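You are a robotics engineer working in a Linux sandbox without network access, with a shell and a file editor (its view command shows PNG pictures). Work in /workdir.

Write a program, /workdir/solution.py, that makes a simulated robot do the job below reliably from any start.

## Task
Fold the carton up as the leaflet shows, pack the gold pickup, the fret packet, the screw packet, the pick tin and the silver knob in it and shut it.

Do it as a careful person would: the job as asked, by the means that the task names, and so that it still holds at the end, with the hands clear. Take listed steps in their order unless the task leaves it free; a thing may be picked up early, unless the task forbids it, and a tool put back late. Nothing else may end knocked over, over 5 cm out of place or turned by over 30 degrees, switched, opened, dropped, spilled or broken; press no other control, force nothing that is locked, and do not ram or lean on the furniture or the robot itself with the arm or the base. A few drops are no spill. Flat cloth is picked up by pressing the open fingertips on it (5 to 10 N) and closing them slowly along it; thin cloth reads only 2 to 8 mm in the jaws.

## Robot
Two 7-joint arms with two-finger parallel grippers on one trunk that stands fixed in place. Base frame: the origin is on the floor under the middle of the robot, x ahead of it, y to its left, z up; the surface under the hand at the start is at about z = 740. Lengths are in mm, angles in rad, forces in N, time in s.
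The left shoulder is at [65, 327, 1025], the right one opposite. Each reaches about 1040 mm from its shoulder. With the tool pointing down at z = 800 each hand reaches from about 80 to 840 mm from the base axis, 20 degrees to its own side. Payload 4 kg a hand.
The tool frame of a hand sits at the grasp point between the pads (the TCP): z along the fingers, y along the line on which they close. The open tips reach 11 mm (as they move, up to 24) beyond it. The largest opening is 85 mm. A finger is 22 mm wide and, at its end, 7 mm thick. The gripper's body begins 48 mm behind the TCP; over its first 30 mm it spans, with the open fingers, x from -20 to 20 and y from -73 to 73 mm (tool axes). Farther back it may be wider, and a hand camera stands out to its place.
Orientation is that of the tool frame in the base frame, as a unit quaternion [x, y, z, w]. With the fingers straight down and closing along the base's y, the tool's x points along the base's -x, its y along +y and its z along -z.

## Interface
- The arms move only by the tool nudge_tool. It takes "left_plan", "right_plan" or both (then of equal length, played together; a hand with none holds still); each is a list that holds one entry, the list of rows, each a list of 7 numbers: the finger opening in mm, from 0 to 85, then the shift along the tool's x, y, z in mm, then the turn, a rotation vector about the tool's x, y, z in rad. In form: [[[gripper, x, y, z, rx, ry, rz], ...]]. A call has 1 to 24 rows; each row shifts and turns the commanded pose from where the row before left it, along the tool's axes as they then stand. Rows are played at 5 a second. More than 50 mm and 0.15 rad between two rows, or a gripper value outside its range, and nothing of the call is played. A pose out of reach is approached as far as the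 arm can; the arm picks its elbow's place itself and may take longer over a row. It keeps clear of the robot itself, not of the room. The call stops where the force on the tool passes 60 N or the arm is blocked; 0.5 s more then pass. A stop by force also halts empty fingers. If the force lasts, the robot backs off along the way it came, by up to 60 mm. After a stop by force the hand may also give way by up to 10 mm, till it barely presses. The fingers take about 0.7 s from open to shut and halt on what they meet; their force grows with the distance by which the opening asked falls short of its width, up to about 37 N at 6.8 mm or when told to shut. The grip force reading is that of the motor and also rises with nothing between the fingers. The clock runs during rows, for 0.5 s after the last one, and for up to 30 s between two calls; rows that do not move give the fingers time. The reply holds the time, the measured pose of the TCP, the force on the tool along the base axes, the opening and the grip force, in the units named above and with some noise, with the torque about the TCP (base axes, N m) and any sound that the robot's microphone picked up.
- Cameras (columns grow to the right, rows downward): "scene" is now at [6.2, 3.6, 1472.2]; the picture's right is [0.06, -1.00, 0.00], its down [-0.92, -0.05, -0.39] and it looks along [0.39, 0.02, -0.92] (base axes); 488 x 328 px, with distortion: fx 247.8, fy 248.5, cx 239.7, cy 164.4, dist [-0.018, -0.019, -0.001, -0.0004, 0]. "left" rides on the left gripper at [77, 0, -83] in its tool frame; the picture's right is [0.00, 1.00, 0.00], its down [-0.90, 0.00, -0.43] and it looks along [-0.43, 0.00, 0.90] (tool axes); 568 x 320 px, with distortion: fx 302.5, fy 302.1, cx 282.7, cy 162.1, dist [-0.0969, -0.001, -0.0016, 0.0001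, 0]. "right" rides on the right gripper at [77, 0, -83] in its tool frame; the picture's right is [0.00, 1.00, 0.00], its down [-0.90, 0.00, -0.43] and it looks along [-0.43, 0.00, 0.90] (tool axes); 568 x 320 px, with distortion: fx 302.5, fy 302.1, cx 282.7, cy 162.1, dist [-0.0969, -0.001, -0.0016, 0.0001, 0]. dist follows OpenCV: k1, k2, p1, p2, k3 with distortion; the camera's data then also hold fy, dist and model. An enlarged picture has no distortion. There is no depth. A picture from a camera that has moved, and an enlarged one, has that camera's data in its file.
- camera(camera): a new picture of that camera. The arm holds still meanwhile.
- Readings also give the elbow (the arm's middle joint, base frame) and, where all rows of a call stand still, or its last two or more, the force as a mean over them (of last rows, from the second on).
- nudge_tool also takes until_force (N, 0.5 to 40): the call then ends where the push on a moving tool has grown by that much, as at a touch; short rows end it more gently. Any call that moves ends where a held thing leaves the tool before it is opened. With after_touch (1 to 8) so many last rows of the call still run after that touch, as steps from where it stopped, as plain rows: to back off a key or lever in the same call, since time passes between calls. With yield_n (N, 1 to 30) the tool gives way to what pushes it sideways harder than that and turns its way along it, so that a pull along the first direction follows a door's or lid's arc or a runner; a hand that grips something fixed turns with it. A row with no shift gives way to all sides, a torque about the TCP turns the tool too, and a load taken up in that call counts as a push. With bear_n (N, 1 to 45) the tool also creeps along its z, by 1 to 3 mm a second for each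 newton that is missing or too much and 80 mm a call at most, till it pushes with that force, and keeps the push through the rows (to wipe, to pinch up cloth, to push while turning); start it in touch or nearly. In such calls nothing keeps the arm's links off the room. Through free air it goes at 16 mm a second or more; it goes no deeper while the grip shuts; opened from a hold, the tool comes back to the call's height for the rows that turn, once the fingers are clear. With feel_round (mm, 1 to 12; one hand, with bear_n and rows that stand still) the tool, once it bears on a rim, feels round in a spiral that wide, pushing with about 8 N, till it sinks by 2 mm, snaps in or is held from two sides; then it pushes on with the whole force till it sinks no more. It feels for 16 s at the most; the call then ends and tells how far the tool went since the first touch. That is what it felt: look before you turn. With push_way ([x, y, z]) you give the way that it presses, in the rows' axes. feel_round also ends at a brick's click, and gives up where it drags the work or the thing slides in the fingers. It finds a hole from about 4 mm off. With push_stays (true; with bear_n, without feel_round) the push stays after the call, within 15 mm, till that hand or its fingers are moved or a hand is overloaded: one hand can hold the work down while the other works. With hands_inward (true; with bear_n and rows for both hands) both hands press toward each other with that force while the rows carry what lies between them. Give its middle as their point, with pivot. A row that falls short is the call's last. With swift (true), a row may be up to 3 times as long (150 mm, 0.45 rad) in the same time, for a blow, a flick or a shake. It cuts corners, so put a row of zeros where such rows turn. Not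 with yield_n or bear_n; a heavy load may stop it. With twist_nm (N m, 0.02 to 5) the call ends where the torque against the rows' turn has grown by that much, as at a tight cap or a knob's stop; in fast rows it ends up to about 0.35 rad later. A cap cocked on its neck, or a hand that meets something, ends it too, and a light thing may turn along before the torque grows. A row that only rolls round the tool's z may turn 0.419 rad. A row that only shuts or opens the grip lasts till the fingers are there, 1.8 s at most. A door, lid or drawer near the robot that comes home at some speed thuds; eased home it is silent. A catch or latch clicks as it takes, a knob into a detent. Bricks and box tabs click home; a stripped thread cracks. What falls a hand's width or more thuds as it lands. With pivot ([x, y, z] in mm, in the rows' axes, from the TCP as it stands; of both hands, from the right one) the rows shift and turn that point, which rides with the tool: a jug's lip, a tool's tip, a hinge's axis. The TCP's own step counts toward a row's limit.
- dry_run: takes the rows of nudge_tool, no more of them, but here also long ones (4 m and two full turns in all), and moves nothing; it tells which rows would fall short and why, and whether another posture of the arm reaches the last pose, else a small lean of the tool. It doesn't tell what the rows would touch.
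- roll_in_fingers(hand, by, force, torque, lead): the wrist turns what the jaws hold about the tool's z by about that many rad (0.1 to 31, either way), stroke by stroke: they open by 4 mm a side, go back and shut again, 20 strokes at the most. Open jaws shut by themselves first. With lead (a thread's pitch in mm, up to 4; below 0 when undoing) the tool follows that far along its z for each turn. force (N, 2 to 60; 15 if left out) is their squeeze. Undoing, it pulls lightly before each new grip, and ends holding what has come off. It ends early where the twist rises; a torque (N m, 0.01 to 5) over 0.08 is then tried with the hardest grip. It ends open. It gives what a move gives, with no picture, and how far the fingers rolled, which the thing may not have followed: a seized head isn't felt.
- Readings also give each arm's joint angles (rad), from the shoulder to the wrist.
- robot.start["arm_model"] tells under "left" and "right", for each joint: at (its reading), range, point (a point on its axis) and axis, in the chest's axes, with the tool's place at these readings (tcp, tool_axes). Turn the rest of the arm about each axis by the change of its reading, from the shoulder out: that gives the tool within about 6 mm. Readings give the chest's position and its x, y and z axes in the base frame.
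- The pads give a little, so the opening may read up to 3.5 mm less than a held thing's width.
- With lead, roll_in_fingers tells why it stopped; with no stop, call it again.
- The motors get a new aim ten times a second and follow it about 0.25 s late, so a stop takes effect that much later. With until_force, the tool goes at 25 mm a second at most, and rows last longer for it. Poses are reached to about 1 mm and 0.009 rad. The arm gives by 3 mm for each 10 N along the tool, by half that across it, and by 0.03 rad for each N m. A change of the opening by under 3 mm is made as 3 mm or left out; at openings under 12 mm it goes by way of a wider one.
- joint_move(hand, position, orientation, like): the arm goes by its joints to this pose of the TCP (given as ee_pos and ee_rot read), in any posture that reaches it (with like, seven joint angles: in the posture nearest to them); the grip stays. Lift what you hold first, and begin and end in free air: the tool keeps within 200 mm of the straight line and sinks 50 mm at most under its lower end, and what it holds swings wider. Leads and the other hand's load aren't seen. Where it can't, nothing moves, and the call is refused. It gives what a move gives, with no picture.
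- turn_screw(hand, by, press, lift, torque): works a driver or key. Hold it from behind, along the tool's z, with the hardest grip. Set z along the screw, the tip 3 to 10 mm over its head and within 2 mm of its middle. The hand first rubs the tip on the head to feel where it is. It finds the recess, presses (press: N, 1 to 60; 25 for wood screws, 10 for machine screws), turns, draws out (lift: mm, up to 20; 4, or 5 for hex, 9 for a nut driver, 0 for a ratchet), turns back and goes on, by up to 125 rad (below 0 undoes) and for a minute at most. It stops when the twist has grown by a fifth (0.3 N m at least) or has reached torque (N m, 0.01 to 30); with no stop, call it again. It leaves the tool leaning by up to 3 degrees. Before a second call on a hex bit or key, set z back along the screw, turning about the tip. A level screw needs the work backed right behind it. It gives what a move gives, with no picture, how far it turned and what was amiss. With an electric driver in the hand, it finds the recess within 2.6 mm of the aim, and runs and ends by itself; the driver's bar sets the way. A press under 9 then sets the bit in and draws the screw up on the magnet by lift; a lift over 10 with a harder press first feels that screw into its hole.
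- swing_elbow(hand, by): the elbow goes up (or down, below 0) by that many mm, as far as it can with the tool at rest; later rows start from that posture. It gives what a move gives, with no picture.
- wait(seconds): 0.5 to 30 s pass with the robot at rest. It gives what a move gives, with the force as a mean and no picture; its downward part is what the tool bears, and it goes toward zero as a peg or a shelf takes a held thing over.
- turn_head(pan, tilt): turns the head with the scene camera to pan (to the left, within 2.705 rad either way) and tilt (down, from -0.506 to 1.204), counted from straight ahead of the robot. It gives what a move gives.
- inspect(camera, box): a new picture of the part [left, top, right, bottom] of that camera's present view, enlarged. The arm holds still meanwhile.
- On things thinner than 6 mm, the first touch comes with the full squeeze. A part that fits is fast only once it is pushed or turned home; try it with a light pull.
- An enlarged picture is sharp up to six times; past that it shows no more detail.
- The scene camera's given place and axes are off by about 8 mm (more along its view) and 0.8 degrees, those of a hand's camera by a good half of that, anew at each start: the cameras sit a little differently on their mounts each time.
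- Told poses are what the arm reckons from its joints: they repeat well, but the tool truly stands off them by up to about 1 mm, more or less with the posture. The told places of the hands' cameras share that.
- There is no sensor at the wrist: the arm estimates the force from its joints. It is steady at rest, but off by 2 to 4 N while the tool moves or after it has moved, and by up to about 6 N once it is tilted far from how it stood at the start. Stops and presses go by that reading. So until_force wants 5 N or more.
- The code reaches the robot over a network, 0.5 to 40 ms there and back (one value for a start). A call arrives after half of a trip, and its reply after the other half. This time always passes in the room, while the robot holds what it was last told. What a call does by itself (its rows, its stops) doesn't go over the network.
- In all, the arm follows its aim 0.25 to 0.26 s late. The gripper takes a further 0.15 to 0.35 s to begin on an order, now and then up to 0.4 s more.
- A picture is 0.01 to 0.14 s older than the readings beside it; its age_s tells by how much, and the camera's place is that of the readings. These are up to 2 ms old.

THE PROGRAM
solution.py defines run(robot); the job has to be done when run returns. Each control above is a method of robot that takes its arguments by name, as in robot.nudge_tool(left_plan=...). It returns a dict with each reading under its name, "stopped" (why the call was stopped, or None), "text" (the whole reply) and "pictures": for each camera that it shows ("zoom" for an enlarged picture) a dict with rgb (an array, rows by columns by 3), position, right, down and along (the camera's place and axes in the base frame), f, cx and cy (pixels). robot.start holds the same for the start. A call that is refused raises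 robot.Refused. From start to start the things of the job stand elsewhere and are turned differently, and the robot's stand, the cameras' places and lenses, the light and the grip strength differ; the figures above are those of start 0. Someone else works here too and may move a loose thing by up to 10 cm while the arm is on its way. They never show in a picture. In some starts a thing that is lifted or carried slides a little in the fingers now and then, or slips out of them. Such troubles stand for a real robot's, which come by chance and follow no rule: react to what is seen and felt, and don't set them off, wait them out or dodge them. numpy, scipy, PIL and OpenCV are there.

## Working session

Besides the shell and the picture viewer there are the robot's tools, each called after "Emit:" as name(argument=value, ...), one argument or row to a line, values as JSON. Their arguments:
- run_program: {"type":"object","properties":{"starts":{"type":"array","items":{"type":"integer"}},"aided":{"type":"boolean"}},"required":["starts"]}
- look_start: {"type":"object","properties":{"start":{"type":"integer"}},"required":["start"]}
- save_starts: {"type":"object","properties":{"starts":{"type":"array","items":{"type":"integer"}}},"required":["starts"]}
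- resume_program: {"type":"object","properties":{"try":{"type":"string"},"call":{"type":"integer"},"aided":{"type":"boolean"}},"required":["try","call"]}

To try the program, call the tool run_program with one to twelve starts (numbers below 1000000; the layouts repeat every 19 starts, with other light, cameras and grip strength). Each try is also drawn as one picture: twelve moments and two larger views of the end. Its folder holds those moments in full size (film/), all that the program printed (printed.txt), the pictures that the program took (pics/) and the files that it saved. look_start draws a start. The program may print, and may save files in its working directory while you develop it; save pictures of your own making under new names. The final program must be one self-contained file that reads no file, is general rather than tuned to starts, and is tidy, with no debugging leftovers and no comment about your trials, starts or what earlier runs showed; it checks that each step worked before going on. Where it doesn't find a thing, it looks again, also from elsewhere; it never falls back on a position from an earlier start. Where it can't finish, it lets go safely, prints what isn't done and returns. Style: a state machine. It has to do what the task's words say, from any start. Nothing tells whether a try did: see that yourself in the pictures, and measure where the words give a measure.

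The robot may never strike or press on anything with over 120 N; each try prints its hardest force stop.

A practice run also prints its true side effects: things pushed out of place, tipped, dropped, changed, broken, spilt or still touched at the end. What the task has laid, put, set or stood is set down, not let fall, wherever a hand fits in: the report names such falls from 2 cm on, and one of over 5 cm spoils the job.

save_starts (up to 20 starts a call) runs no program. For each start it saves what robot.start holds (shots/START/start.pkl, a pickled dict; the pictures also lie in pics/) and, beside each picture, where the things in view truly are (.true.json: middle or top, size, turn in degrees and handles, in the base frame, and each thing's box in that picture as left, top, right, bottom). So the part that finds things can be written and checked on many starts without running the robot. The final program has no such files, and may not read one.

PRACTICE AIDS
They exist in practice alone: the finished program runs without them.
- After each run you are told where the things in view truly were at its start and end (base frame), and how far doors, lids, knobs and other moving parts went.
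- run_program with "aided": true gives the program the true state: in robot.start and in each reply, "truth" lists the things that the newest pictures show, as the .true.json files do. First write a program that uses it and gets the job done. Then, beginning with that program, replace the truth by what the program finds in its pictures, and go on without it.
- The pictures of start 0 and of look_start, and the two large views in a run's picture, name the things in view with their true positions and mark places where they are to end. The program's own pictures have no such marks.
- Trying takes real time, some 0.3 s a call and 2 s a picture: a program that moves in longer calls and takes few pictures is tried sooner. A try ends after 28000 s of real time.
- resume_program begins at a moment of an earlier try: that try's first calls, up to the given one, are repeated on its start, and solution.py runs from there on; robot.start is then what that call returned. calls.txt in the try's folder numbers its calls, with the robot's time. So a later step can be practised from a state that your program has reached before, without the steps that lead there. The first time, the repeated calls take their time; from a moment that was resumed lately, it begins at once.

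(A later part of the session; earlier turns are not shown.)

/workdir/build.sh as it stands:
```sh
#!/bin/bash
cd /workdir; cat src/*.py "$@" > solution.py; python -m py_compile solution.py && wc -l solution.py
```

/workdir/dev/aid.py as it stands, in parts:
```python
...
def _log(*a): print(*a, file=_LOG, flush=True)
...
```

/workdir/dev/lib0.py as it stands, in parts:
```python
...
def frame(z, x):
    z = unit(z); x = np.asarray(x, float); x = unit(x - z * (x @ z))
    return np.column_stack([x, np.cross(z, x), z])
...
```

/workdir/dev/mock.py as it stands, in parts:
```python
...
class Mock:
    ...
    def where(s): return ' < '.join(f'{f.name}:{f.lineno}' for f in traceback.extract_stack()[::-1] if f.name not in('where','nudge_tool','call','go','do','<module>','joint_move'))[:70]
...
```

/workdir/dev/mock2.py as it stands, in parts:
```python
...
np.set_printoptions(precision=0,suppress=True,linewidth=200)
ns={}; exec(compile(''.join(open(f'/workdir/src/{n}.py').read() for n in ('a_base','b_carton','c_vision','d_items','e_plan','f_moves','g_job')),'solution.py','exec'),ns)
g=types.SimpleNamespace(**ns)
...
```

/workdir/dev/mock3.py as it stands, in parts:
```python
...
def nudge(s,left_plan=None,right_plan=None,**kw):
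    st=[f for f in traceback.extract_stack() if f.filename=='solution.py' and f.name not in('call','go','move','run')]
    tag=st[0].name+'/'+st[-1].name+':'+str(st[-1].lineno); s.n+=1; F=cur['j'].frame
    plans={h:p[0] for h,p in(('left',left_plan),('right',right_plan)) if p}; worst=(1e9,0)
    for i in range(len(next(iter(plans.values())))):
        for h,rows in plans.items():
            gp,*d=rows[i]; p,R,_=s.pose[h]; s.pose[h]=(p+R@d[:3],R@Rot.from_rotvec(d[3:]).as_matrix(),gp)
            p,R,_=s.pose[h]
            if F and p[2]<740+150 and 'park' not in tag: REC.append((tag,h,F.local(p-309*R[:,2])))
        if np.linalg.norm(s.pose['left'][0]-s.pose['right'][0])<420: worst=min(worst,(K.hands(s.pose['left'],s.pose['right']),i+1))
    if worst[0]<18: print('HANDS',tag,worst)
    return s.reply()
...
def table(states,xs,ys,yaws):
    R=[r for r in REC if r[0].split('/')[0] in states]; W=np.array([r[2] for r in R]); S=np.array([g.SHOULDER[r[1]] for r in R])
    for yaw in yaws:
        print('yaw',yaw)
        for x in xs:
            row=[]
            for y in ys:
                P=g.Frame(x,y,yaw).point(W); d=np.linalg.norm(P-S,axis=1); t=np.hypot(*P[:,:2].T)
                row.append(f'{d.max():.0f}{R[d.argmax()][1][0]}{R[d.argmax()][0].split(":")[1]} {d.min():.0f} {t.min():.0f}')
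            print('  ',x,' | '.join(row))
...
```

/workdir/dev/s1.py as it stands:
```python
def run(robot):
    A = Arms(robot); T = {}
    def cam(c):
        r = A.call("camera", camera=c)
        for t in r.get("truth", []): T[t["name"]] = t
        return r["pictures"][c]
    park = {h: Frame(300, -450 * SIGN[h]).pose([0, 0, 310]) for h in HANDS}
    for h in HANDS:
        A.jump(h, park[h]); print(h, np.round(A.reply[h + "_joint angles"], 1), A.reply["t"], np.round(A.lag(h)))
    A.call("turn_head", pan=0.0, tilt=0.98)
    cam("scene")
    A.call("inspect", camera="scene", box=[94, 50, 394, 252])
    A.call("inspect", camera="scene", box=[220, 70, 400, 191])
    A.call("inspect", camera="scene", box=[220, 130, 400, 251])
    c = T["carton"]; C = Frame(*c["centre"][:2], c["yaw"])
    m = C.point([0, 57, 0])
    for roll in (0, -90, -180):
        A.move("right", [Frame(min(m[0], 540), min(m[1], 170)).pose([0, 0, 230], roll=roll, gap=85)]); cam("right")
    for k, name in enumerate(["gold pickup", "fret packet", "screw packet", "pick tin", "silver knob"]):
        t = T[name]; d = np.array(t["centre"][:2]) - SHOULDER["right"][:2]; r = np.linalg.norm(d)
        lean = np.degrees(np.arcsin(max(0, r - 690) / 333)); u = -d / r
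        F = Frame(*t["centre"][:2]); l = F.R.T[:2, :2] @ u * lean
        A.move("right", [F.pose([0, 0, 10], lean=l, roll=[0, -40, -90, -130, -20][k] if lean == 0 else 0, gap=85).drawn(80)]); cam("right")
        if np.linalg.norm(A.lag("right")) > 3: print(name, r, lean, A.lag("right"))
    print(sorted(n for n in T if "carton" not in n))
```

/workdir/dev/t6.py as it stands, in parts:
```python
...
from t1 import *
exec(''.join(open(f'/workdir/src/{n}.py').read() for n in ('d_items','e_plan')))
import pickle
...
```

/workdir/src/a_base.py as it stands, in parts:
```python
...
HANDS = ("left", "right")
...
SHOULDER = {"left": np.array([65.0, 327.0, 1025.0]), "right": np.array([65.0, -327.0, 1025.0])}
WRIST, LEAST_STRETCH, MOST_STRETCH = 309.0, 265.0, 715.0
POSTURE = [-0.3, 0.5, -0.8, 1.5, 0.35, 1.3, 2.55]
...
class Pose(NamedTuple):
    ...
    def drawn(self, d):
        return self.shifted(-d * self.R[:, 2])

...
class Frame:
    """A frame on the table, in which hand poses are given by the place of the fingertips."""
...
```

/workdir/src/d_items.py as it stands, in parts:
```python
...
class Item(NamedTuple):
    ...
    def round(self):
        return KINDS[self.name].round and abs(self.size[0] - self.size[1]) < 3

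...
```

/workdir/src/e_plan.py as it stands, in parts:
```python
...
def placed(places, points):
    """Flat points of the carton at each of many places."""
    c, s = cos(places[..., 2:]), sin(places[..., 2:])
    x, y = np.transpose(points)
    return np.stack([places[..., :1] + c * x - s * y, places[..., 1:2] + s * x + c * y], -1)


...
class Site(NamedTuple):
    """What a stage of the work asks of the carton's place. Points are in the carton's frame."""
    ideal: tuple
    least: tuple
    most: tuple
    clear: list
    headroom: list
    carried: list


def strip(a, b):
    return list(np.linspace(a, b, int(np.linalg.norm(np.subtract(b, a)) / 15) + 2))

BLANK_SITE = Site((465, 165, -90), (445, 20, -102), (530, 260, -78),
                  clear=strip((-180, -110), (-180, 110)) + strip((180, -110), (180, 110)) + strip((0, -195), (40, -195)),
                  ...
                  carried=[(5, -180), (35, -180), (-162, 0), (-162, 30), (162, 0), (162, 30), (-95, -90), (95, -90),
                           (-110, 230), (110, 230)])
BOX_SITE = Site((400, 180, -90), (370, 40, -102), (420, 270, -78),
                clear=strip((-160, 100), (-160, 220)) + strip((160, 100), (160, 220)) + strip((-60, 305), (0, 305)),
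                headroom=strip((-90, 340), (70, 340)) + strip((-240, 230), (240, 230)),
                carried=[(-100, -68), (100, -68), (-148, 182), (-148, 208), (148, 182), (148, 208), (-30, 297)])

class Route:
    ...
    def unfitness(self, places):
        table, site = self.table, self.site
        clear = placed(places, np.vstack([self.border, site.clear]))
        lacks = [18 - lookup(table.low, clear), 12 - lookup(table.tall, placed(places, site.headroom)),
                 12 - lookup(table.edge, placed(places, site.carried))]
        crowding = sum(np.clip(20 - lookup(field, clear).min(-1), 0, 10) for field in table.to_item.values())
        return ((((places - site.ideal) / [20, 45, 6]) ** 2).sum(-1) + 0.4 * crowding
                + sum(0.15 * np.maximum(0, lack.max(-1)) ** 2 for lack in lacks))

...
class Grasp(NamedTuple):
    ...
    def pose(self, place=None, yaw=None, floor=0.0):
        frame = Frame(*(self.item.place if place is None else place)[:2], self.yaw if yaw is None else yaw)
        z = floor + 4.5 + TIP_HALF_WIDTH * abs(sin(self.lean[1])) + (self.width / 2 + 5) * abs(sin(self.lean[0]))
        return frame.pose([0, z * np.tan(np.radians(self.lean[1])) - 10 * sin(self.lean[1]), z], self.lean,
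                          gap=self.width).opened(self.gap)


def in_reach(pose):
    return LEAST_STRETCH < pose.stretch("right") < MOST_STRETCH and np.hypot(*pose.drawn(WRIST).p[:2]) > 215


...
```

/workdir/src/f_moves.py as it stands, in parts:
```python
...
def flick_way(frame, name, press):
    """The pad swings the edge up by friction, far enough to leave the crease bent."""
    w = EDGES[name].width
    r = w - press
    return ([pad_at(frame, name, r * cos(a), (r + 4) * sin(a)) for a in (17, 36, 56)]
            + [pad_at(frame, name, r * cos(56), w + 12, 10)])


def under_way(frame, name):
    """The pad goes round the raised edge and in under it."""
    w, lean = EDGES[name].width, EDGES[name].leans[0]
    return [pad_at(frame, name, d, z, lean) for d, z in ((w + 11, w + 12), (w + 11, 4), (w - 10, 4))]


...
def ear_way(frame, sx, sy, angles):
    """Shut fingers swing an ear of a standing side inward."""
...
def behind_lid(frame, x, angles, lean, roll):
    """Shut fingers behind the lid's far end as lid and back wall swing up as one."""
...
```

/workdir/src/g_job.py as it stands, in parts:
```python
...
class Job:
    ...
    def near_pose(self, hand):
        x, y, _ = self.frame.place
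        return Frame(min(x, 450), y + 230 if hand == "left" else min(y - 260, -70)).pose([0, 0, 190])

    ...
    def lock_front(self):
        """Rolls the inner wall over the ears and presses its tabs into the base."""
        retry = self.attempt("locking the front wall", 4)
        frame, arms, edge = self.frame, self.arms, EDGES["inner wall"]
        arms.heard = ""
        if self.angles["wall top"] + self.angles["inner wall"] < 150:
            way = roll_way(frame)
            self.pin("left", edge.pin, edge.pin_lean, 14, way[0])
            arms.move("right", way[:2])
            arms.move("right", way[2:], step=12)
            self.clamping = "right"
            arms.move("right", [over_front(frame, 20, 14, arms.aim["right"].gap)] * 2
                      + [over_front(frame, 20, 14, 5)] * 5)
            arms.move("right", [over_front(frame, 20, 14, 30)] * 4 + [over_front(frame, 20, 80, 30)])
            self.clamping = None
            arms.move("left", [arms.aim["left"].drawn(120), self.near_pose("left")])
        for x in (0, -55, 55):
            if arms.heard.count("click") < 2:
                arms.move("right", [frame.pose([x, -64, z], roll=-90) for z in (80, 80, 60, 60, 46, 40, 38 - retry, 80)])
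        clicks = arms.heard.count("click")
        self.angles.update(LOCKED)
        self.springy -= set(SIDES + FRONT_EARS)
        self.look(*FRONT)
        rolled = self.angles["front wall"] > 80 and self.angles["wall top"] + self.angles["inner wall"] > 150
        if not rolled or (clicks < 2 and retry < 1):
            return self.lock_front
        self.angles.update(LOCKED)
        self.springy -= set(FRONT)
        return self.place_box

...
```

```bash
cd /workdir; sed -i 's/if F and p\[2\]<740+150/if F and p[2]<740+float(sys.argv[1])/' dev/mock3.py; sed -i 's/{d.min():.0f} {t.min():.0f}/{d.min():.0f}{R[d.argmin()][1][0]}{R[d.argmin()][0].split(":")[1]} {t.min():.0f}/' dev/mock3.py; python dev/mock3.py 62; grep -n "" solution.py | sed -n '1146p;1160,1162p;1171p;1187p;1191p;1452,1454p;1463p' | cut -c1-150
```

```text
HANDS raise_front/raise_front:1385 (np.float64(16.794853784355592), 9)
HANDS raise_front/raise_front:1387 (np.float64(16.794853784355592), 1)
HANDS lock_front/lock_front:1404 (np.float64(15.215588592434841), 5)
t 63 calls 169
max stretch 735.0756418222518 [  60.  335. 1025.]
min 243.27011559886063
yaw -102
   445 688l1406 322l1187 189 | 663l1406 292l1191 220 | 648r1191 271l1187 266 | 677r1191 263l1191 301 | 712r1191 264l1191 344
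   470 710l1406 342l1187 212 | 686l1406 315l1191 240 | 668r1191 294l1187 282 | 696r1191 288l1191 316 | 730r1191 288l1191 357
   500 737l1406 368l1187 240 | 714l1406 342l1191 265 | 693l1406 323l1187 304 | 719r1191 317l1191 336 | 752r1191 317l1191 374
   530 764l1406 394l1187 268 | 742l1406 369l1191 291 | 722l1406 352l1187 327 | 743r1191 346l1191 357 | 774r1191 347l1191 393
yaw -90
   445 667l1406 320l1187 171 | 646l1406 288l1187 188 | 677r1191 261l1187 223 | 707r1191 250l1191 255 | 741r1191 246l1187 294
   470 690l1406 339l1187 196 | 670l1406 309l1187 211 | 696r1191 284l1187 243 | 725r1191 274l1191 272 | 759r1191 270l1187 309
   500 718l1406 364l1187 226 | 698l1406 335l1187 239 | 720r1191 312l1187 268 | 748r1191 303l1191 294 | 781r1191 299l1187 329
   530 746l1406 389l1187 256 | 727l1406 362l1187 267 | 744r1191 341l1187 293 | 771r1191 332l1191 318 | 803r1191 329l1187 350
yaw -78
   445 641l1406 314r1162 184 | 663r1187 287l1187 182 | 704r1187 258l1187 201 | 734r1187 244l1187 224 | 769r1191 235l1187 257
   470 665l1406 324r1162 208 | 683r1187 309l1187 206 | 723r1187 281l1187 223 | 752r1187 267l1187 245 | 786r1187 259l1187 275
   500 693l1406 339r1162 238 | 708r1187 334l1187 236 | 746r1187 308l1187 251 | 774r1187 296l1187 270 | 808r1187 289l1187 298
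   530 721l1406 355r1162 268 | 733r1187 360l1187 266 | 770r1187 336l1187 279 | 797r1187 325l1187 297 | 830r1187 318l1187 322
yaw -102
   370 749l1463 284r1265 195 | 724l1463 291r1265 206 | 702l1463 312r1265 235 | 690l1463 333r1265 263 | 726r1285 362r1265 297
   400 776l1463 314r1265 225 | 752l1463 320r1265 234 | 731l1463 339r1265 260 | 719l1463 359r1265 286 | 740r1285 386r1265 319
   420 794l1463 333r1265 245 | 770l1463 340r1265 254 | 750l1463 358r1265 278 | 739l1463 376r1265 302 | 750r1285 402r1265 334
yaw -90
   370 720l1463 321r1146 207 | 700l1463 365r1265 208 | 685l1463 382r1265 227 | 681r1285 400r1265 249 | 725r1285 406l1531 281
   400 748l1463 342r1146 237 | 729l1463 386r1146 237 | 714l1463 410r1265 254 | 707l1463 427r1265 274 | 739r1285 435l1531 303
   420 766l1463 357r1146 257 | 748l1463 399r1146 257 | 734l1463 429r1265 273 | 727l1463 445r1265 292 | 748r1285 455l1531 319
yaw -78
   370 682l1463 314r1513 232 | 669l1463 366r1513 223 | 664r1161 403l1160 232 | 693r1161 407l1160 248 | 726r1161 402l1531 274
   400 711l1463 330r1513 261 | 698l1463 380r1513 253 | 690l1463 433l1160 261 | 715r1161 436l1160 275 | 748r1161 431l1531 299
   420 731l1463 342r1513 280 | 718l1463 390r1513 273 | 710l1463 446r1513 280 | 731r1161 456l1160 294 | 763r1161 451l1531 316
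1146:        self.arms.go({hand: [wide(hand, down[0])] + down, OTHER[hand]: [wide(OTHER[hand], first), first.above(100)]})
1160:            self.arms.go({edge.hand: load, holder: [pinned] * 5 + [braced]})
1161:            self.arms.move(edge.hand, flick_way(frame, name, press))
1162:            self.arms.go({edge.hand: under, holder: [pinned]})
1171:        self.arms.move(hand, arc_way(self.frame, name, [*np.linspace(20, end, int(end / 15)), end, end]))
1187:        self.arms.move(hand, way)
1191:        self.arms.move(hand, back + [back[-1].raised(70)])
1452:            arms.move("left", [wing] * 3 + [with_back_wall(frame, wing, a) for a in np.linspace(8, 62, 8)])
1453:            arms.wait(2)
1454:            arms.move("left", [with_back_wall(frame, wing.opened(30).raised(dz), 62) for dz in (0, 0, 0, 60)])
1463:        arms.move("left", sweep, step=25)
```

```bash
cd /workdir; git init -q 2>/dev/null; git add src dev build.sh >/dev/null 2>&1; git -c user.name=me -c user.email=me@x commit -qm first; mv src/f_moves.py src/e_moves.py; mv src/e_plan.py src/f_plan.py; sed -i "s/'e_plan','f_moves'/'e_moves','f_plan'/; s/('d_items','e_plan')/('d_items','e_moves','f_plan')/" dev/mock2.py dev/t6.py
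python - <<'EOF'
p='src/f_plan.py'; s=open(p).read()
s=s.replace('''    carried: list

''','''    carried: list
    extremes: list

''')
s=s.replace('''BLANK_SITE = Site((465, 165, -90), (445, 20, -102), (530, 260, -78),''','''HOME = Frame(0, 0, 0)
BLANK_SITE = Site((465, 165, -90), (440, 20, -106), (530, 270, -76),''')
s=s.replace('''                           (-110, 230), (110, 230)])''','''                           (-110, 230), (110, 230)],
                  extremes=[("right", ear_way(HOME, 1, 1, [140])[0]), ("left", ear_way(HOME, -1, -1, [90])[0]),
                            ("left", HOME.pose([-3, 45, 0], (-3, 30))), ("right", under_way(HOME, "inner wall")[1])])''')
s=s.replace('''BOX_SITE = Site((400, 180, -90), (370, 40, -102), (420, 270, -78),''','''BOX_SITE = Site((395, 180, -90), (360, 40, -102), (430, 270, -78),''')
s=s.replace('''(148, 208), (-30, 297)])''','''(148, 208), (-30, 297)],
                extremes=[("left", behind_lid(HOME, -30, [14], 22, 0)[0]), ("right", HOME.pose([-58, 16, 30])),
                          ("right", flick_way(HOME, "right wing", 10)[2]), ("left", HOME.pose([-96, 130, 110], (4, -37))),
                          ("right", HOME.pose([0, -85, 15], (12, -12)))])''')
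s=s.replace('''        crowding = sum(''','''        for hand, pose in site.extremes:
            wrist = pose.drawn(WRIST).p
            over = placed(places, [wrist[:2]])
            stretch = np.hypot(np.linalg.norm(over - SHOULDER[hand][:2], axis=-1), wrist[2] - SHOULDER[hand][2])
            lacks += [stretch - MOST_STRETCH, LEAST_STRETCH - stretch, TRUNK - np.linalg.norm(over, axis=-1)]
        crowding = sum(''')
s=s.replace("np.hypot(*pose.drawn(WRIST).p[:2]) > 215","np.hypot(*pose.drawn(WRIST).p[:2]) > TRUNK")
open(p,'w').write(s)
p='src/a_base.py'; s=open(p).read()
s=s.replace("WRIST, LEAST_STRETCH, MOST_STRETCH = 309.0, 265.0, 715.0","WRIST, LEAST_STRETCH, MOST_STRETCH, TRUNK = 309.0, 265.0, 715.0, 210.0")
open(p,'w').write(s)
p='src/g_job.py'; s=open(p).read()
s=s.replace('''[arms.aim["left"].drawn(120), self.near_pose("left")]''','''[frame.pose([-25, 50, 70], (-12, 25)), frame.pose([-110, 50, 130], (-12, 10)), self.near_pose("left")]''')
open(p,'w').write(s)
EOF
sed -i '/^Job.find_items = None/d' dev/aid.py
./build.sh dev/aid.py; python dev/t6.py | grep -v "^    "; python dev/mock2.py 465 165 -90 400 180 -90 | cut -c1-200 | head
```

```text
1621 solution.py
19 [ 385.  260. -110.] [465. 260. -98.] 12 unfit 6.2 risk 65 [] [457.6 260.  -99.1] 0.1 0.5
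22 [487. 126. -64.] [457. 166. -84.] 15 unfit 1.2 risk 57 [] [447. 166. -76.] 0.1 0.4
23 [ 620.  238. -166.] [470. 168. -90.] 42 unfit 0.1 risk 9 [] [ 573.   216.1 -142.2] 0.1 0.9
31 [ 421.   -4. -108.] [461. 156. -92.] 25 unfit 0.2 risk 5 [] [ 439.9   71.6 -100.4] 0.1 0.3
32 [514. 103. -39.] [464. 173. -87.] 25 unfit 0.3 risk 57 [] [486.4 141.7 -65.5] 0.1 0.4
35 [ 528.   75. -178.] [468. 165. -90.] 42 unfit 0.0 risk 0 [] [ 491.5  116.1 -156.1] 0.1 0.6
!! call 70 [pin:1158 < take_up:1167 < crease:1182 < crease_lid:1444] right REACH row 13 118mm 10deg q=[175. -89.  92.  77.  91.  62.  98.]
!! call 71 [take_up:1172 < crease:1182 < crease_lid:1444] right REACH row 8 127mm 10deg q=[175. -89.  92.  76.  91.  62.  98.]
!! call 73 [take_up:1174 < crease:1182 < crease_lid:1444] right REACH row 5 118mm 10deg q=[175. -89.  92.  77.  91.  62.  98.]
!! call 77 [park:1084 < look:1121 < crease_lid:1438] right REACH row 5 17mm 2deg q=[175. -73.  92.  80.  73.  65. 103.]
!! call 78 [pin:1158 < take_up:1167 < crease:1182 < crease_lid:1444] right REACH row 13 120mm 11deg q=[175. -78.  93.  62.  75.  88. 113.]
!! call 79 [take_up:1172 < crease:1182 < crease_lid:1444] right REACH row 8 135mm 12deg q=[175. -85.  93.  63.  82.  84. 110.]
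!! call 80 [take_up:1173 < crease:1182 < crease_lid:1444] right REACH row 4 131mm 11deg q=[175. -80.  93.  62.  76.  83. 112.]
!! call 81 [take_up:1174 < crease:1182 < crease_lid:1444] right REACH row 5 45mm 4deg q=[175. -85.  93.  70.  78.  72. 113.]
!! call 82 [crease:1183 < crease_lid:1444] right REACH row 13 34mm 3deg q=[175. -88.  92.  71.  75.  61. 115.]
!! call 84 [crease:1188 < crease_lid:1444] right REACH row 4 17mm 1deg q=[175. -84.  93.  72.  73.  66. 114.]bash: git: command not found
```

```bash
cd /workdir; mkdir -p bak; python - <<'EOF'
p='dev/aid.py'; s=open(p).read()
s=s.replace('''        F = {h''','''        for h in HANDS:
            q = np.degrees(r[h + "_joint angles"])
            if (abs(q) > [168, 120, 168, 143, 168, 113, 170]).any() or q[3] < 10: _log("   joints", _N[0], where(), h, q.round())
        F = {h''')
open(p,'w').write(s)
EOF
./build.sh dev/aid.py; cp -r src bak/src0
```

```text
1624 solution.py
```

Emit:
run_program(
  starts=[14,9],
  aided=true,
)

```text
start 14: the program ran to its end; ended at 341 s after 152 calls; force stops 0; side effects: none; picture: runs/038_start14/film.png
truly, at the start (base frame, mm): carton middle [511.0, 166.0, 741.0], turned -82.0 degrees; gold pickup middle [638.0, -194.0, 751.0], turned -97.0 degrees; carton inside top [512.0, 167.0, 743.0], turned -82.0 degrees; fret packet middle [576.0, -67.0, 749.0], turned 77.0 degrees; screw packet middle [324.0, -63.0, 750.0], turned -50.0 degrees; pick tin middle [418.0, -87.0, 748.0], turned 30.0 degrees; silver knob middle [441.0, -157.0, 750.0], turned 164.0 degrees; carton left side middle [492.0, 290.0, 741.0], turned to 0.0 degrees (shut 90.0, open 0.0); carton front wall middle [419.0, 153.0, 741.0], turned to -0.0 degrees (shut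 90.0, open 0.0); carton back wall middle [602.0, 180.0, 741.0], turned to -0.0 degrees (shut 90.0, open 0.0); carton wall top middle [392.0, 149.0, 741.0], turned to -0.0 degrees (shut 90.0, open 0.0); carton left front ear middle [399.0, 276.0, 741.0], turned to -0.0 degrees (shut 90.0, open 0.0); carton left back ear middle [584.0, 303.0, 741.0], turned to 0.0 degrees (shut 90.0, open 0.0); carton inner wall middle [366.0, 145.0, 741.0], turned to 0.0 degrees (shut 90.0, open 0.0); carton right side middle [529.0, 43.0, 741.0], turned to 0.0 degrees (shut 90.0, open 0.0); carton lid middle [689.0, 193.0, 741.0], turned to -0.0 degrees (shut 90.0, open 0.0)
truly, at the end (base frame, mm): carton middle [446.0, 168.0, 742.0], turned -88.0 degrees; gold pickup middle [638.0, -194.0, 751.0], turned -97.0 degrees; carton inside top [447.0, 168.0, 743.0], turned -88.0 degrees; fret packet middle [576.0, -67.0, 749.0], turned 77.0 degrees; screw packet middle [324.0, -63.0, 750.0], turned -50.0 degrees; pick tin middle [418.0, -87.0, 748.0], turned 30.0 degrees; silver knob middle [441.0, -157.0, 750.0], turned 164.0 degrees; carton left side middle [442.0, 270.0, 765.0], turned to 86.7 degrees (shut 90.0, open 0.0); carton right side middle [449.0, 65.0, 765.0], turned to 86.2 degrees (shut 90.0, open 0.0); carton left back ear middle [507.0, 246.0, 767.0], turned to 95.0 degrees (shut 90.0, open 0.0); carton left front ear middle [375.0, 239.0, 767.0], turned to 84.6 degrees (shut 90.0, open 0.0); carton right back ear middle [511.0, 93.0, 767.0], turned to 96.3 degrees (shut 90.0, open 0.0); carton right front ear middle [379.0, 91.0, 767.0], turned to 84.3 degrees (shut 90.0, open 0.0); carton inner wall middle [371.0, 165.0, 791.0], turned to 61.3 degrees (shut 90.0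, open 0.0); carton left lid wing middle [625.0, 288.0, 742.0], turned to 0.1 degrees (shut 90.0, open 0.0); carton wall top middle [348.0, 164.0, 782.0], turned to 52.3 degrees (shut 90.0, open 0.0)
truly, parts that move: carton left side turns from 90 (shut) to 0 (open) degrees: 0 at the start, 0 to 146 on the way, 86.7 at the end; carton front wall turns from 90 (shut) to 0 (open) degrees: -0 at the start, -0.1 to 94.3 on the way, 51.2 at the end; carton back wall turns from 90 (shut) to 0 (open) degrees: -0 at the start, -0.2 to 0.6 on the way, -0.2 at the end; carton wall top turns from 90 (shut) to 0 (open) degrees: -0 at the start, -0 to 97.5 on the way, 52.3 at the end; carton left front ear turns from 90 (shut) to 0 (open) degrees: -0 at the start, -27.5 to 151.6 on the way, 84.6 at the end; carton left back ear turns from 90 (shut) to 0 (open) degrees: 0 at the start, -27.5 to 162.3 on the way, 95 at the end; carton inner wall turns from 90 (shut) to 0 (open) degrees: 0 at the start, -1.4 to 107.9 on the way, 61.3 at the end; carton right side turns from 90 (shut) to 0 (open) degrees: 0 at the start, 0 to 145.1 on the way, 86.2 at the end
Gave up: locking the front wall failed 4 times. Not done: lock_front, place_box, crease_lid, raise_lid, pack, shut.
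554s IW=61 LBE=95 LFE=85 LS=87 RBE=96 RFE=84 RS=86 WT=52 {'raising the front wall': 1, 'locking the front wall': 4}

start 9: the program ran to its end; ended at 296 s after 137 calls; force stops 2, the hardest at 60 N; side effects: none; picture: runs/038_start9/film.png
truly, at the start (base frame, mm): carton middle [400.0, 131.0, 741.0], turned -69.0 degrees; gold pickup middle [499.0, -292.0, 751.0], turned 4.0 degrees; carton inside top [402.0, 132.0, 743.0], turned -69.0 degrees; fret packet middle [347.0, -146.0, 749.0], turned -157.0 degrees; screw packet middle [484.0, -117.0, 750.0], turned -26.0 degrees; pick tin middle [348.0, -243.0, 748.0], turned 36.0 degrees; silver knob middle [512.0, -184.0, 750.0], turned -5.0 degrees; carton back wall middle [487.0, 165.0, 741.0], turned to -0.0 degrees (shut 90.0, open 0.0); carton right back ear middle [531.0, 48.0, 741.0], turned to 0.0 degrees (shut 90.0, open 0.0); carton lid middle [569.0, 196.0, 741.0], turned to -0.0 degrees (shut 90.0, open 0.0); carton right lid wing middle [612.0, 90.0, 741.0], turned to 0.0 degrees (shut 90.0, open 0.0); carton right side middle [445.0, 15.0, 741.0], turned to 0.0 degrees (shut 90.0, open 0.0); carton lid flap middle [646.0, 226.0, 741.0], turned to 0.0 degrees (shut 90.0, open 0.0); carton left back ear middle [442.0, 281.0, 741.0], turned to 0.0 degrees (shut 90.0, open 0.0); carton left lid wing middle [530.0, 304.0, 741.0], turned to 0.0 degrees (shut 90.0, open 0.0); thumbwheel post middle [440.0, -394.0, 760.0], turned -90.0 degrees
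truly, at the end (base frame, mm): carton middle [458.0, 147.0, 741.0], turned -88.0 degrees; gold pickup middle [499.0, -292.0, 751.0], turned 4.0 degrees; carton inside top [460.0, 147.0, 743.0], turned -88.0 degrees; fret packet middle [347.0, -146.0, 749.0], turned -157.0 degrees; screw packet middle [484.0, -117.0, 750.0], turned -26.0 degrees; pick tin middle [348.0, -243.0, 748.0], turned 36.0 degrees; silver knob middle [512.0, -184.0, 750.0], turned -5.0 degrees; carton left back ear middle [517.0, 226.0, 766.0], turned to 97.3 degrees (shut 90.0, open 0.0); carton wall top middle [359.0, 143.0, 780.0], turned to 56.0 degrees (shut 90.0, open 0.0); carton inner wall middle [381.0, 144.0, 793.0], turned to 49.5 degrees (shut 90.0, open 0.0); carton right back ear middle [525.0, 73.0, 767.0], turned to 94.8 degrees (shut 90.0, open 0.0); carton back wall middle [551.0, 151.0, 742.0], turned to 0.4 degrees (shut 90.0, open 0.0); carton left side middle [454.0, 250.0, 765.0], turned to 86.9 degrees (shut 90.0, open 0.0); carton front wall middle [374.0, 144.0, 759.0], turned to 48.6 degrees (shut 90.0, open 0.0); carton right side middle [463.0, 44.0, 765.0], turned to 85.6 degrees (shut 90.0, open 0.0); carton right front ear middle [392.0, 70.0, 767.0], turned to 83.3 degrees (shut 90.0, open 0.0)
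truly, parts that move: carton back wall turns from 90 (shut) to 0 (open) degrees: -0 at the start, -0.2 to 0.4 on the way, 0.4 at the end; carton right back ear turns from 90 (shut) to 0 (open) degrees: 0 at the start, -23.1 to 161.7 on the way, 94.8 at the end; carton lid turns from 90 (shut) to 0 (open) degrees: -0 at the start, -0.2 to -0 on the way, -0 at the end; carton right lid wing turns from 90 (shut) to 0 (open) degrees: 0 at the start, 0 to 0 on the way, 0 at the end; carton right side turns from 90 (shut) to 0 (open) degrees: 0 at the start, 0 to 144.3 on the way, 85.6 at the end; carton lid flap turns from 90 (shut) to 0 (open) degrees: 0 at the start, 0 to 0 on the way, 0 at the end; carton left back ear turns from 90 (shut) to 0 (open) degrees: 0 at the start, -27.9 to 165.4 on the way, 97.3 at the end; carton left lid wing turns from 90 (shut) to 0 (open) degrees: 0 at the start, 0 to 0 on the way, 0 at the end
place_blank: stopped in row 15 (left hand): the force on the tool passed its limit at 60 N (the readings are from after the stop)
lock_front: stopped in row 18 (left hand): the force on the tool passed its limit at 60 N (the readings are from after the stop)
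Gave up: locking the front wall failed 4 times. Not done: lock_front, place_box, crease_lid, raise_lid, pack, shut.
507s FW=49 IW=50 LBE=97 LS=87 RBE=95 RFE=83 RS=86 WT=56 {'locking the front wall': 4}
```

```bash
cd /workdir; cut -c1-210 runs/038_start14/log.txt; grep -n -B1 -A3 "STOP" runs/038_start9/log.txt | cut -c1-210
```

```text
== survey call 0 t=0
   fit [518.7 154.9 -82.2] share 0.99 err [  7.7 -11.1  -0.2] tilt 0 | 
== place_blank call 7 t=12
   fit [518.9 154.8 -82.2] share 0.99 err [  7.9 -11.2  -0.2] tilt 0 | 
   items screw 1.00 [  5.2 -10.6] | pick 1.00 [  5.4 -13.2] | gold 0.98 [  7.1 -16.6] | fret 0.93 [  8.5 -13.6] | silver 0.70 [  4.7 -12.6]
   route [468.9 164.8 -90.2] 9 unfit 0.0 risk 0 []
== place_blank call 14 t=23
   fit [476.1 164.1 -87.6] share 0.99 err [  8.1 -10.9  -0.6] tilt 0 | 
   items pick 1.00 [  5.4 -12.6] | screw 1.00 [  4.7 -10.6] | gold 0.98 [  7.3 -16.5] | fret 0.93 [  8.5 -14.1] | silver 0.75 [  4.6 -13.7]
   route [468.9 164.8 -90.2] 3 unfit 0.0 risk 0 []
== place_blank call 22 t=36
   fit [471.9 164.3 -88.8] share 0.99 err [  7.9 -10.7  -0.8] tilt 0 | 
   items screw 1.00 [  5.1 -10.6] | pick 1.00 [  5.3 -13.2] | gold 0.98 [  7.1 -16.8] | fret 0.94 [  8.6 -14.4] | silver 0.72 [  4.7 -13.8]
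   route [468.9 164.8 -90.2] 1 unfit 0.0 risk 0 []
== calibrate call 28 t=41
   fit [471.9 164.4 -88.8] share 0.99 err [  7.9 -10.6  -0.8] tilt 0 | 
   fit [471.9 164.2 -88.8] share 0.99 err [  7.9 -10.8  -0.8] tilt 0 | 
   fit [461.3 174.9 -88.1] share 0.68 err [-2.7 -0.1 -0.1] tilt 0 | 
   fit [463.1 174.7 -88.3] share 0.89 err [-0.9 -0.3 -0.3] tilt 0 | 
   fit [463.1 174.7 -88.3] share 0.95 err [-0.9 -0.3 -0.3] tilt 0 | 
== fold_sides call 38 t=59
   fit [463.  174.7 -88.3] share 0.94 err [-1.  -0.3 -0.3] tilt 0 | 
== fold_sides call 46 t=83
   fit [462.5 175.5 -88.1] share 0.92 err [-1.5 -0.5 -0.1] tilt 0 | LBE=-12 LFE=-12 LS=87
      left side: seen None true [86.6]
   force 50 take_up:1172 < crease:1182 < fold_sides:1371 < run:1030 < ru {'left': 39, 'right': 16}
   force 51 take_up:1173 < crease:1182 < fold_sides:1371 < run:1030 < ru {'left': 39, 'right': 2}
== fold_sides call 55 t=110
   fit [462.1 175.2 -88.1] share 0.86 err [-0.9 -0.8 -0.1] tilt 0 | LBE=-12 LFE=-12 LS=86 RBE=-11 RFE=-11 RS=86
      left side: seen None true [86.5]
      right side: seen None true [86.0]
== fold_ears call 57 t=113
   fit [462.1 174.6 -88. ] share 0.83 err [-0.9 -1.4 -0. ] tilt 0 | LBE=-12 LFE=-12 LS=86 RBE=-11 RFE=-11 RS=86
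      left side: seen None true [86.5]
      right side: seen None true [86.0]
== fold_ears call 62 t=128
   fit [461.6 175.3 -88. ] share 0.85 err [-1.4 -0.7 -0. ] tilt 0 | LBE=95 LFE=-12 LS=80 RBE=-11 RFE=-11 RS=86
      left side: seen None true [80.0]
      right side: seen None true [86.0]
      left back ear: seen None true [95.4]
== fold_ears call 68 t=146
   fit [461.4 175.5 -88.1] share 0.74 err [-1.6 -0.5 -0.1] tilt 0 | LBE=95 LFE=-12 LS=80 RBE=97 RFE=-10 RS=78
      left side: seen None true [80.0]
      right side: seen None true [77.8]
      left back ear: seen None true [95.3]
      right back ear: seen None true [96.6]
== fold_ears call 73 t=157
   fit [461.8 175.6 -88.1] share 0.92 err [-1.2 -0.4 -0.1] tilt 0 | LBE=95 LFE=77 LS=82 RBE=97 RFE=-10 RS=78
      left side: seen None true [81.8]
      right side: seen None true [77.8]
      left front ear: seen None true [76.9]
      left back ear: seen None true [95.3]
      right back ear: seen None true [96.6]
== fold_ears call 78 t=169
   fit [461.9 175.4 -88.1] share 0.92 err [-1.1 -0.6 -0.1] tilt 0 | LBE=95 LFE=77 LS=82 RBE=97 RFE=80 RS=81
      left side: seen None true [81.8]
      right side: seen None true [81.4]
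      left front ear: seen None true [76.9]
      right front ear: seen None true [79.7]
      left back ear: seen None true [95.3]
      right back ear: seen None true [96.6]
== raise_front call 80 t=171
   fit [461.8 175.4 -88.1] share 0.92 err [-1.2 -0.6 -0.1] tilt 0 | LBE=95 LFE=77 LS=82 RBE=97 RFE=80 RS=81
== raise_front call 88 t=188
   fit [462.4 175.2 -88.1] share 0.99 err [-1.6 -0.8 -0.1] tilt 0 | LBE=95 LFE=77 LS=82 RBE=97 RFE=80 RS=81
      front wall: seen None true [-0.0]
      wall top: seen None true []
      inner wall: seen None true []
== raise_front call 97 t=208
   fit [463.6 174.6 -88. ] share 0.99 err [-1.4 -0.4 -0. ] tilt 0 | IW=4 LBE=95 LFE=78 LS=79 RBE=96 RFE=80 RS=79 WT=28
      front wall: seen None true []
      wall top: seen None true [27.6]
      inner wall: seen None true [4.4]
== lock_front call 99 t=212
   fit [459.6 171.3 -87.8] share 0.83 err [-2.4 -0.7  0.2] tilt 0 | IW=46 LBE=95 LFE=84 LS=87 RBE=96 RFE=84 RS=86 WT=52
      front wall: seen None true []
      wall top: seen None true [52.1]
      inner wall: seen None true [45.7]
== lock_front call 111 t=243
   STOP 117 lock_front:1416 < run:1030 < run:1552 < run:1623 < <module>: stopped in row 1 (right hand): the held thing left the tool; the commanded pose is now the measured one
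   fit [453.4 169.6 -88.1] share 0.80 err [-2.6 -1.4 -0.1] tilt 0 | IW=46 LBE=95 LFE=80 LS=85 RBE=96 RFE=80 RS=85 WT=54
      front wall: seen None true []
      wall top: seen None true [53.6]
      inner wall: seen None true [45.6]
== lock_front call 124 t=274
   fit [449.4 168.5 -88.3] share 0.84 err [-1.6 -0.5 -0.3] tilt 0 | IW=61 LBE=95 LFE=85 LS=87 RBE=96 RFE=84 RS=86 WT=52
      front wall: seen None true []
      wall top: seen None true [52.3]
      inner wall: seen None true [61.3]
== lock_front call 136 t=306
   STOP 142 lock_front:1416 < run:1030 < run:1552 < run:1623 < <module>: stopped in row 1 (right hand): the held thing left the tool; the commanded pose is now the measured one
   STOP 143 lock_front:1416 < run:1030 < run:1552 < run:1623 < <module>: stopped in row 5 (right hand): the held thing left the tool; the commanded pose is now the measured one
   fit [443.7 166.8 -88.2] share 0.83 err [-2.3 -1.2 -0.2] tilt 0 | IW=61 LBE=95 LFE=85 LS=87 RBE=96 RFE=84 RS=86 WT=52
      front wall: seen None true []
      wall top: seen None true [52.3]
      inner wall: seen None true [61.3]
== lock_front call 150 t=340
   peek end IW=61 LBE=95 LFE=85 LS=87 RBE=96 RFE=84 RS=86 WT=52 [446.0, 168.0, 742.0] -88.0
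6-   route [460.  161.9 -88.9] 13 unfit 0.1 risk 0 []
7:   STOP 14 drag_blank:1216 < bring:1247 < place_blank:1339 < run:1030 < stopped in row 15 (left hand): the force on the tool passed its limit at 60 N (the readings are from after the
8-   HITCH stopped in row 15 (left hand): the force on the tool passed its limit at 60 N (the readings are from after the stop)
9-== place_blank call 15 t=24
10-   fit [403.2 155.5 -77.4] share 0.29 err [-28.8  14.5   1.6] tilt 0 | 
--
76-== lock_front call 95 t=195
77:   STOP 99 lock_front:1412 < run:1030 < run:1552 < run:1623 < <module>: stopped in row 22 (right hand): the held thing left the tool; the commanded pose is now the measured one
78:   STOP 100 lock_front:1412 < run:1030 < run:1552 < run:1623 < <module>: stopped in row 3 (right hand): the held thing left the tool; the commanded pose is now the measured one
79-   fit [450.8 143.9 -86.9] share 0.68 err [-8.2 -1.1  0.1] tilt 0 | IW=41 LBE=97 LFE=84 LS=87 RBE=95 RFE=83 RS=86
80-      front wall: seen None true []
81-      wall top: seen None true []
--
93-== lock_front call 133 t=290
94:   STOP 134 pin:1158 < lock_front:1410 < run:1030 < run:1552 < run:1623  stopped in row 18 (left hand): the force on the tool passed its limit at 60 N (the readings are from after the
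95-   HITCH stopped in row 18 (left hand): the force on the tool passed its limit at 60 N (the readings are from after the stop)
96-== lock_front call 135 t=296
97-   peek end FW=49 IW=50 LBE=97 LS=87 RBE=95 RFE=83 RS=86 WT=56 [458.0, 147.0, 741.0] -88.0
```

```bash
cd /workdir; cat dev/e12.py; grep -n "def roll_path" -A28 dev/paths.py; grep -n "def .*front" dev/lib1.py dev/paths.py
```

```text
def run(robot):
    g = Rig(robot); C = Frame(457.3, 182, -87.8)
    pre, up = front_flick(C, 20, -90); way = front_lift(C, 20, -90)
    pin(g, C, "left", (-3, 45), (-3, 30), pre[0], depth=16)
    H = g.now("left")
    g.go(right=pre, left=[H] * 5 + [(H[0] + C.V(0, -8, 0), H[1], 0)]); print("pre", C.R.T @ g.err("right"), C.R.T @ g.force("left"))
    g.do("right", up); print("up", C.R.T @ g.err("right"), g.angles())
    g.go(right=way[:3], left=[H]); print("set", g.angles())
    g.do("right", way[3:7], step=20); print("lift", C.R.T @ g.err("right"), g.angles())
    g.do("right", way[7:]); print("over", C.R.T @ g.force("right"), g.err("right"), g.angles()); g.zoom(C.P(0, -40, 40), 55)
    C = g.carton(); R = roll_path(C, 20, -90)
    g.do("right", way[:-6:-1] + [lifted(way[-5], 40), R[0]]); print("free", g.angles())
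    if g.truth["carton front wall"]["now"] < 20: return
    for a, b in ((1, 6), (6, 8), (8, 10), (10, 13)):
        g.do("right", [w for w in R[a:b] for _ in (0, 1)], step=12); print("roll", b, C.R.T @ g.force("right"), g.err("right"), g.r["right_gripper_width"], g.angles()); g.zoom(C.P(0, -40, 40), 55)
    P = lambda gg, z=14: C.pose([20, -65.6, z], roll=-90, g=gg)
    g.do("right", [P(14)] * 3 + [P(5)] * 5); print("pinch", C.R.T @ g.force("right"), g.r["right_gripper_width"], g.angles())
    g.do("right", [P(30)] * 4 + [P(30, 90)]); print("free", g.angles()); g.zoom(C.P(0, -40, 40), 55)
38:def roll_path(C, X, roll):
39-    """the back finger rolls the inner wall over while the front finger keeps the front wall upright"""
40-    at = lambda y, z, lam, g: C.pose([X, y, z], lean=(0, -lam), roll=roll, g=g, pad=(0, 1))
41-    out = [at(-135, 110, 25, 50), at(-135, 66, 25, 50)]
42-    for a, b, lam in ((46, 18, 25), (58, 23, 25), (70, 28, 25), (80, 32, 25), (90, 37, 25), (90, 45, 22), (90, 52, 18), (90, 60, 12), (90, 68, 6), (90, 75, 0), (90, 81, 0)):
43-        p, n = inner_wall(a, b, 32 if b < 50 else 35)
44-        y, z = p + n * 5.3 * max(0, -n @ [cos(lam), sin(lam)])
45-        out.append(at(y, z, lam, min(50, (y + 71) / cos(lam)) if b > 35 else 50))
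46-    return out
47-def hold_pose(C, xy, lean, z, roll=0): return C.poke([*xy, 2.8 + z], [0, 0, 1], lean, roll)
48-def pin(g, C, hand, xy, lean, worker, depth=12, roll=0):
49-    """one hand pins the card down while the other goes to hover over its work"""
50-    o = OTHER[hand]; H = lambda z: hold_pose(C, xy, lean, z, roll)
51-    up = lambda h: lifted(g.now(h), max(0, TABLE + 100 - g.cmd[h][0][2]))
52-    g.go(**{hand: [up(hand), H(75), H(12), H(-depth), H(-depth)], o: [up(o), lifted(worker, max(0, TABLE + 100 - worker[0][2]))]})
53-def drag(g, x, y, yaw):
54-    for i in range(6):
55-        C = g.carton(); d = np.array([x, y, yaw]) - [*C.c[:2], C.yaw]
56-        if np.hypot(*d[:2]) < 8 and abs(d[2]) < 3: return C
57-        d *= 1.25; m = np.hypot(*d[:2]) + abs(d[2]) * 1.6
58-        if m > 110: d *= 110 / m; m = 110
59-        def two(u, s, z):
60-            c = C.c[:2] + u * d[:2]; a = (u - 0.5) * d[2]
61-            return Frame(*c, -90 + a).pose([s * 90, 0, z], lean=(s * 8, 0))
62-        us = np.linspace(0, 1, int(m / 5) + 3)
63-        g.go(**{h: [two(0, SIGN[h], z) for z in (60, 12, -3, -3)] + [two(u, SIGN[h], -3) for u in us] + [two(1, SIGN[h], -3), two(1, SIGN[h], 60)] for h in HANDS})
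64-    return g.carton()
65-def edge_paths(C, hinge, out, w, end, roll=0, press=10.0, g=36, leans=(18, 30)):
66-    """preload, flick and fold waypoints for a single flat panel, worked with the pad of one open finger"""
dev/paths.py:29:def front_flick(C, X, roll, press=11):
dev/paths.py:34:def front_lift(C, X, roll):
```

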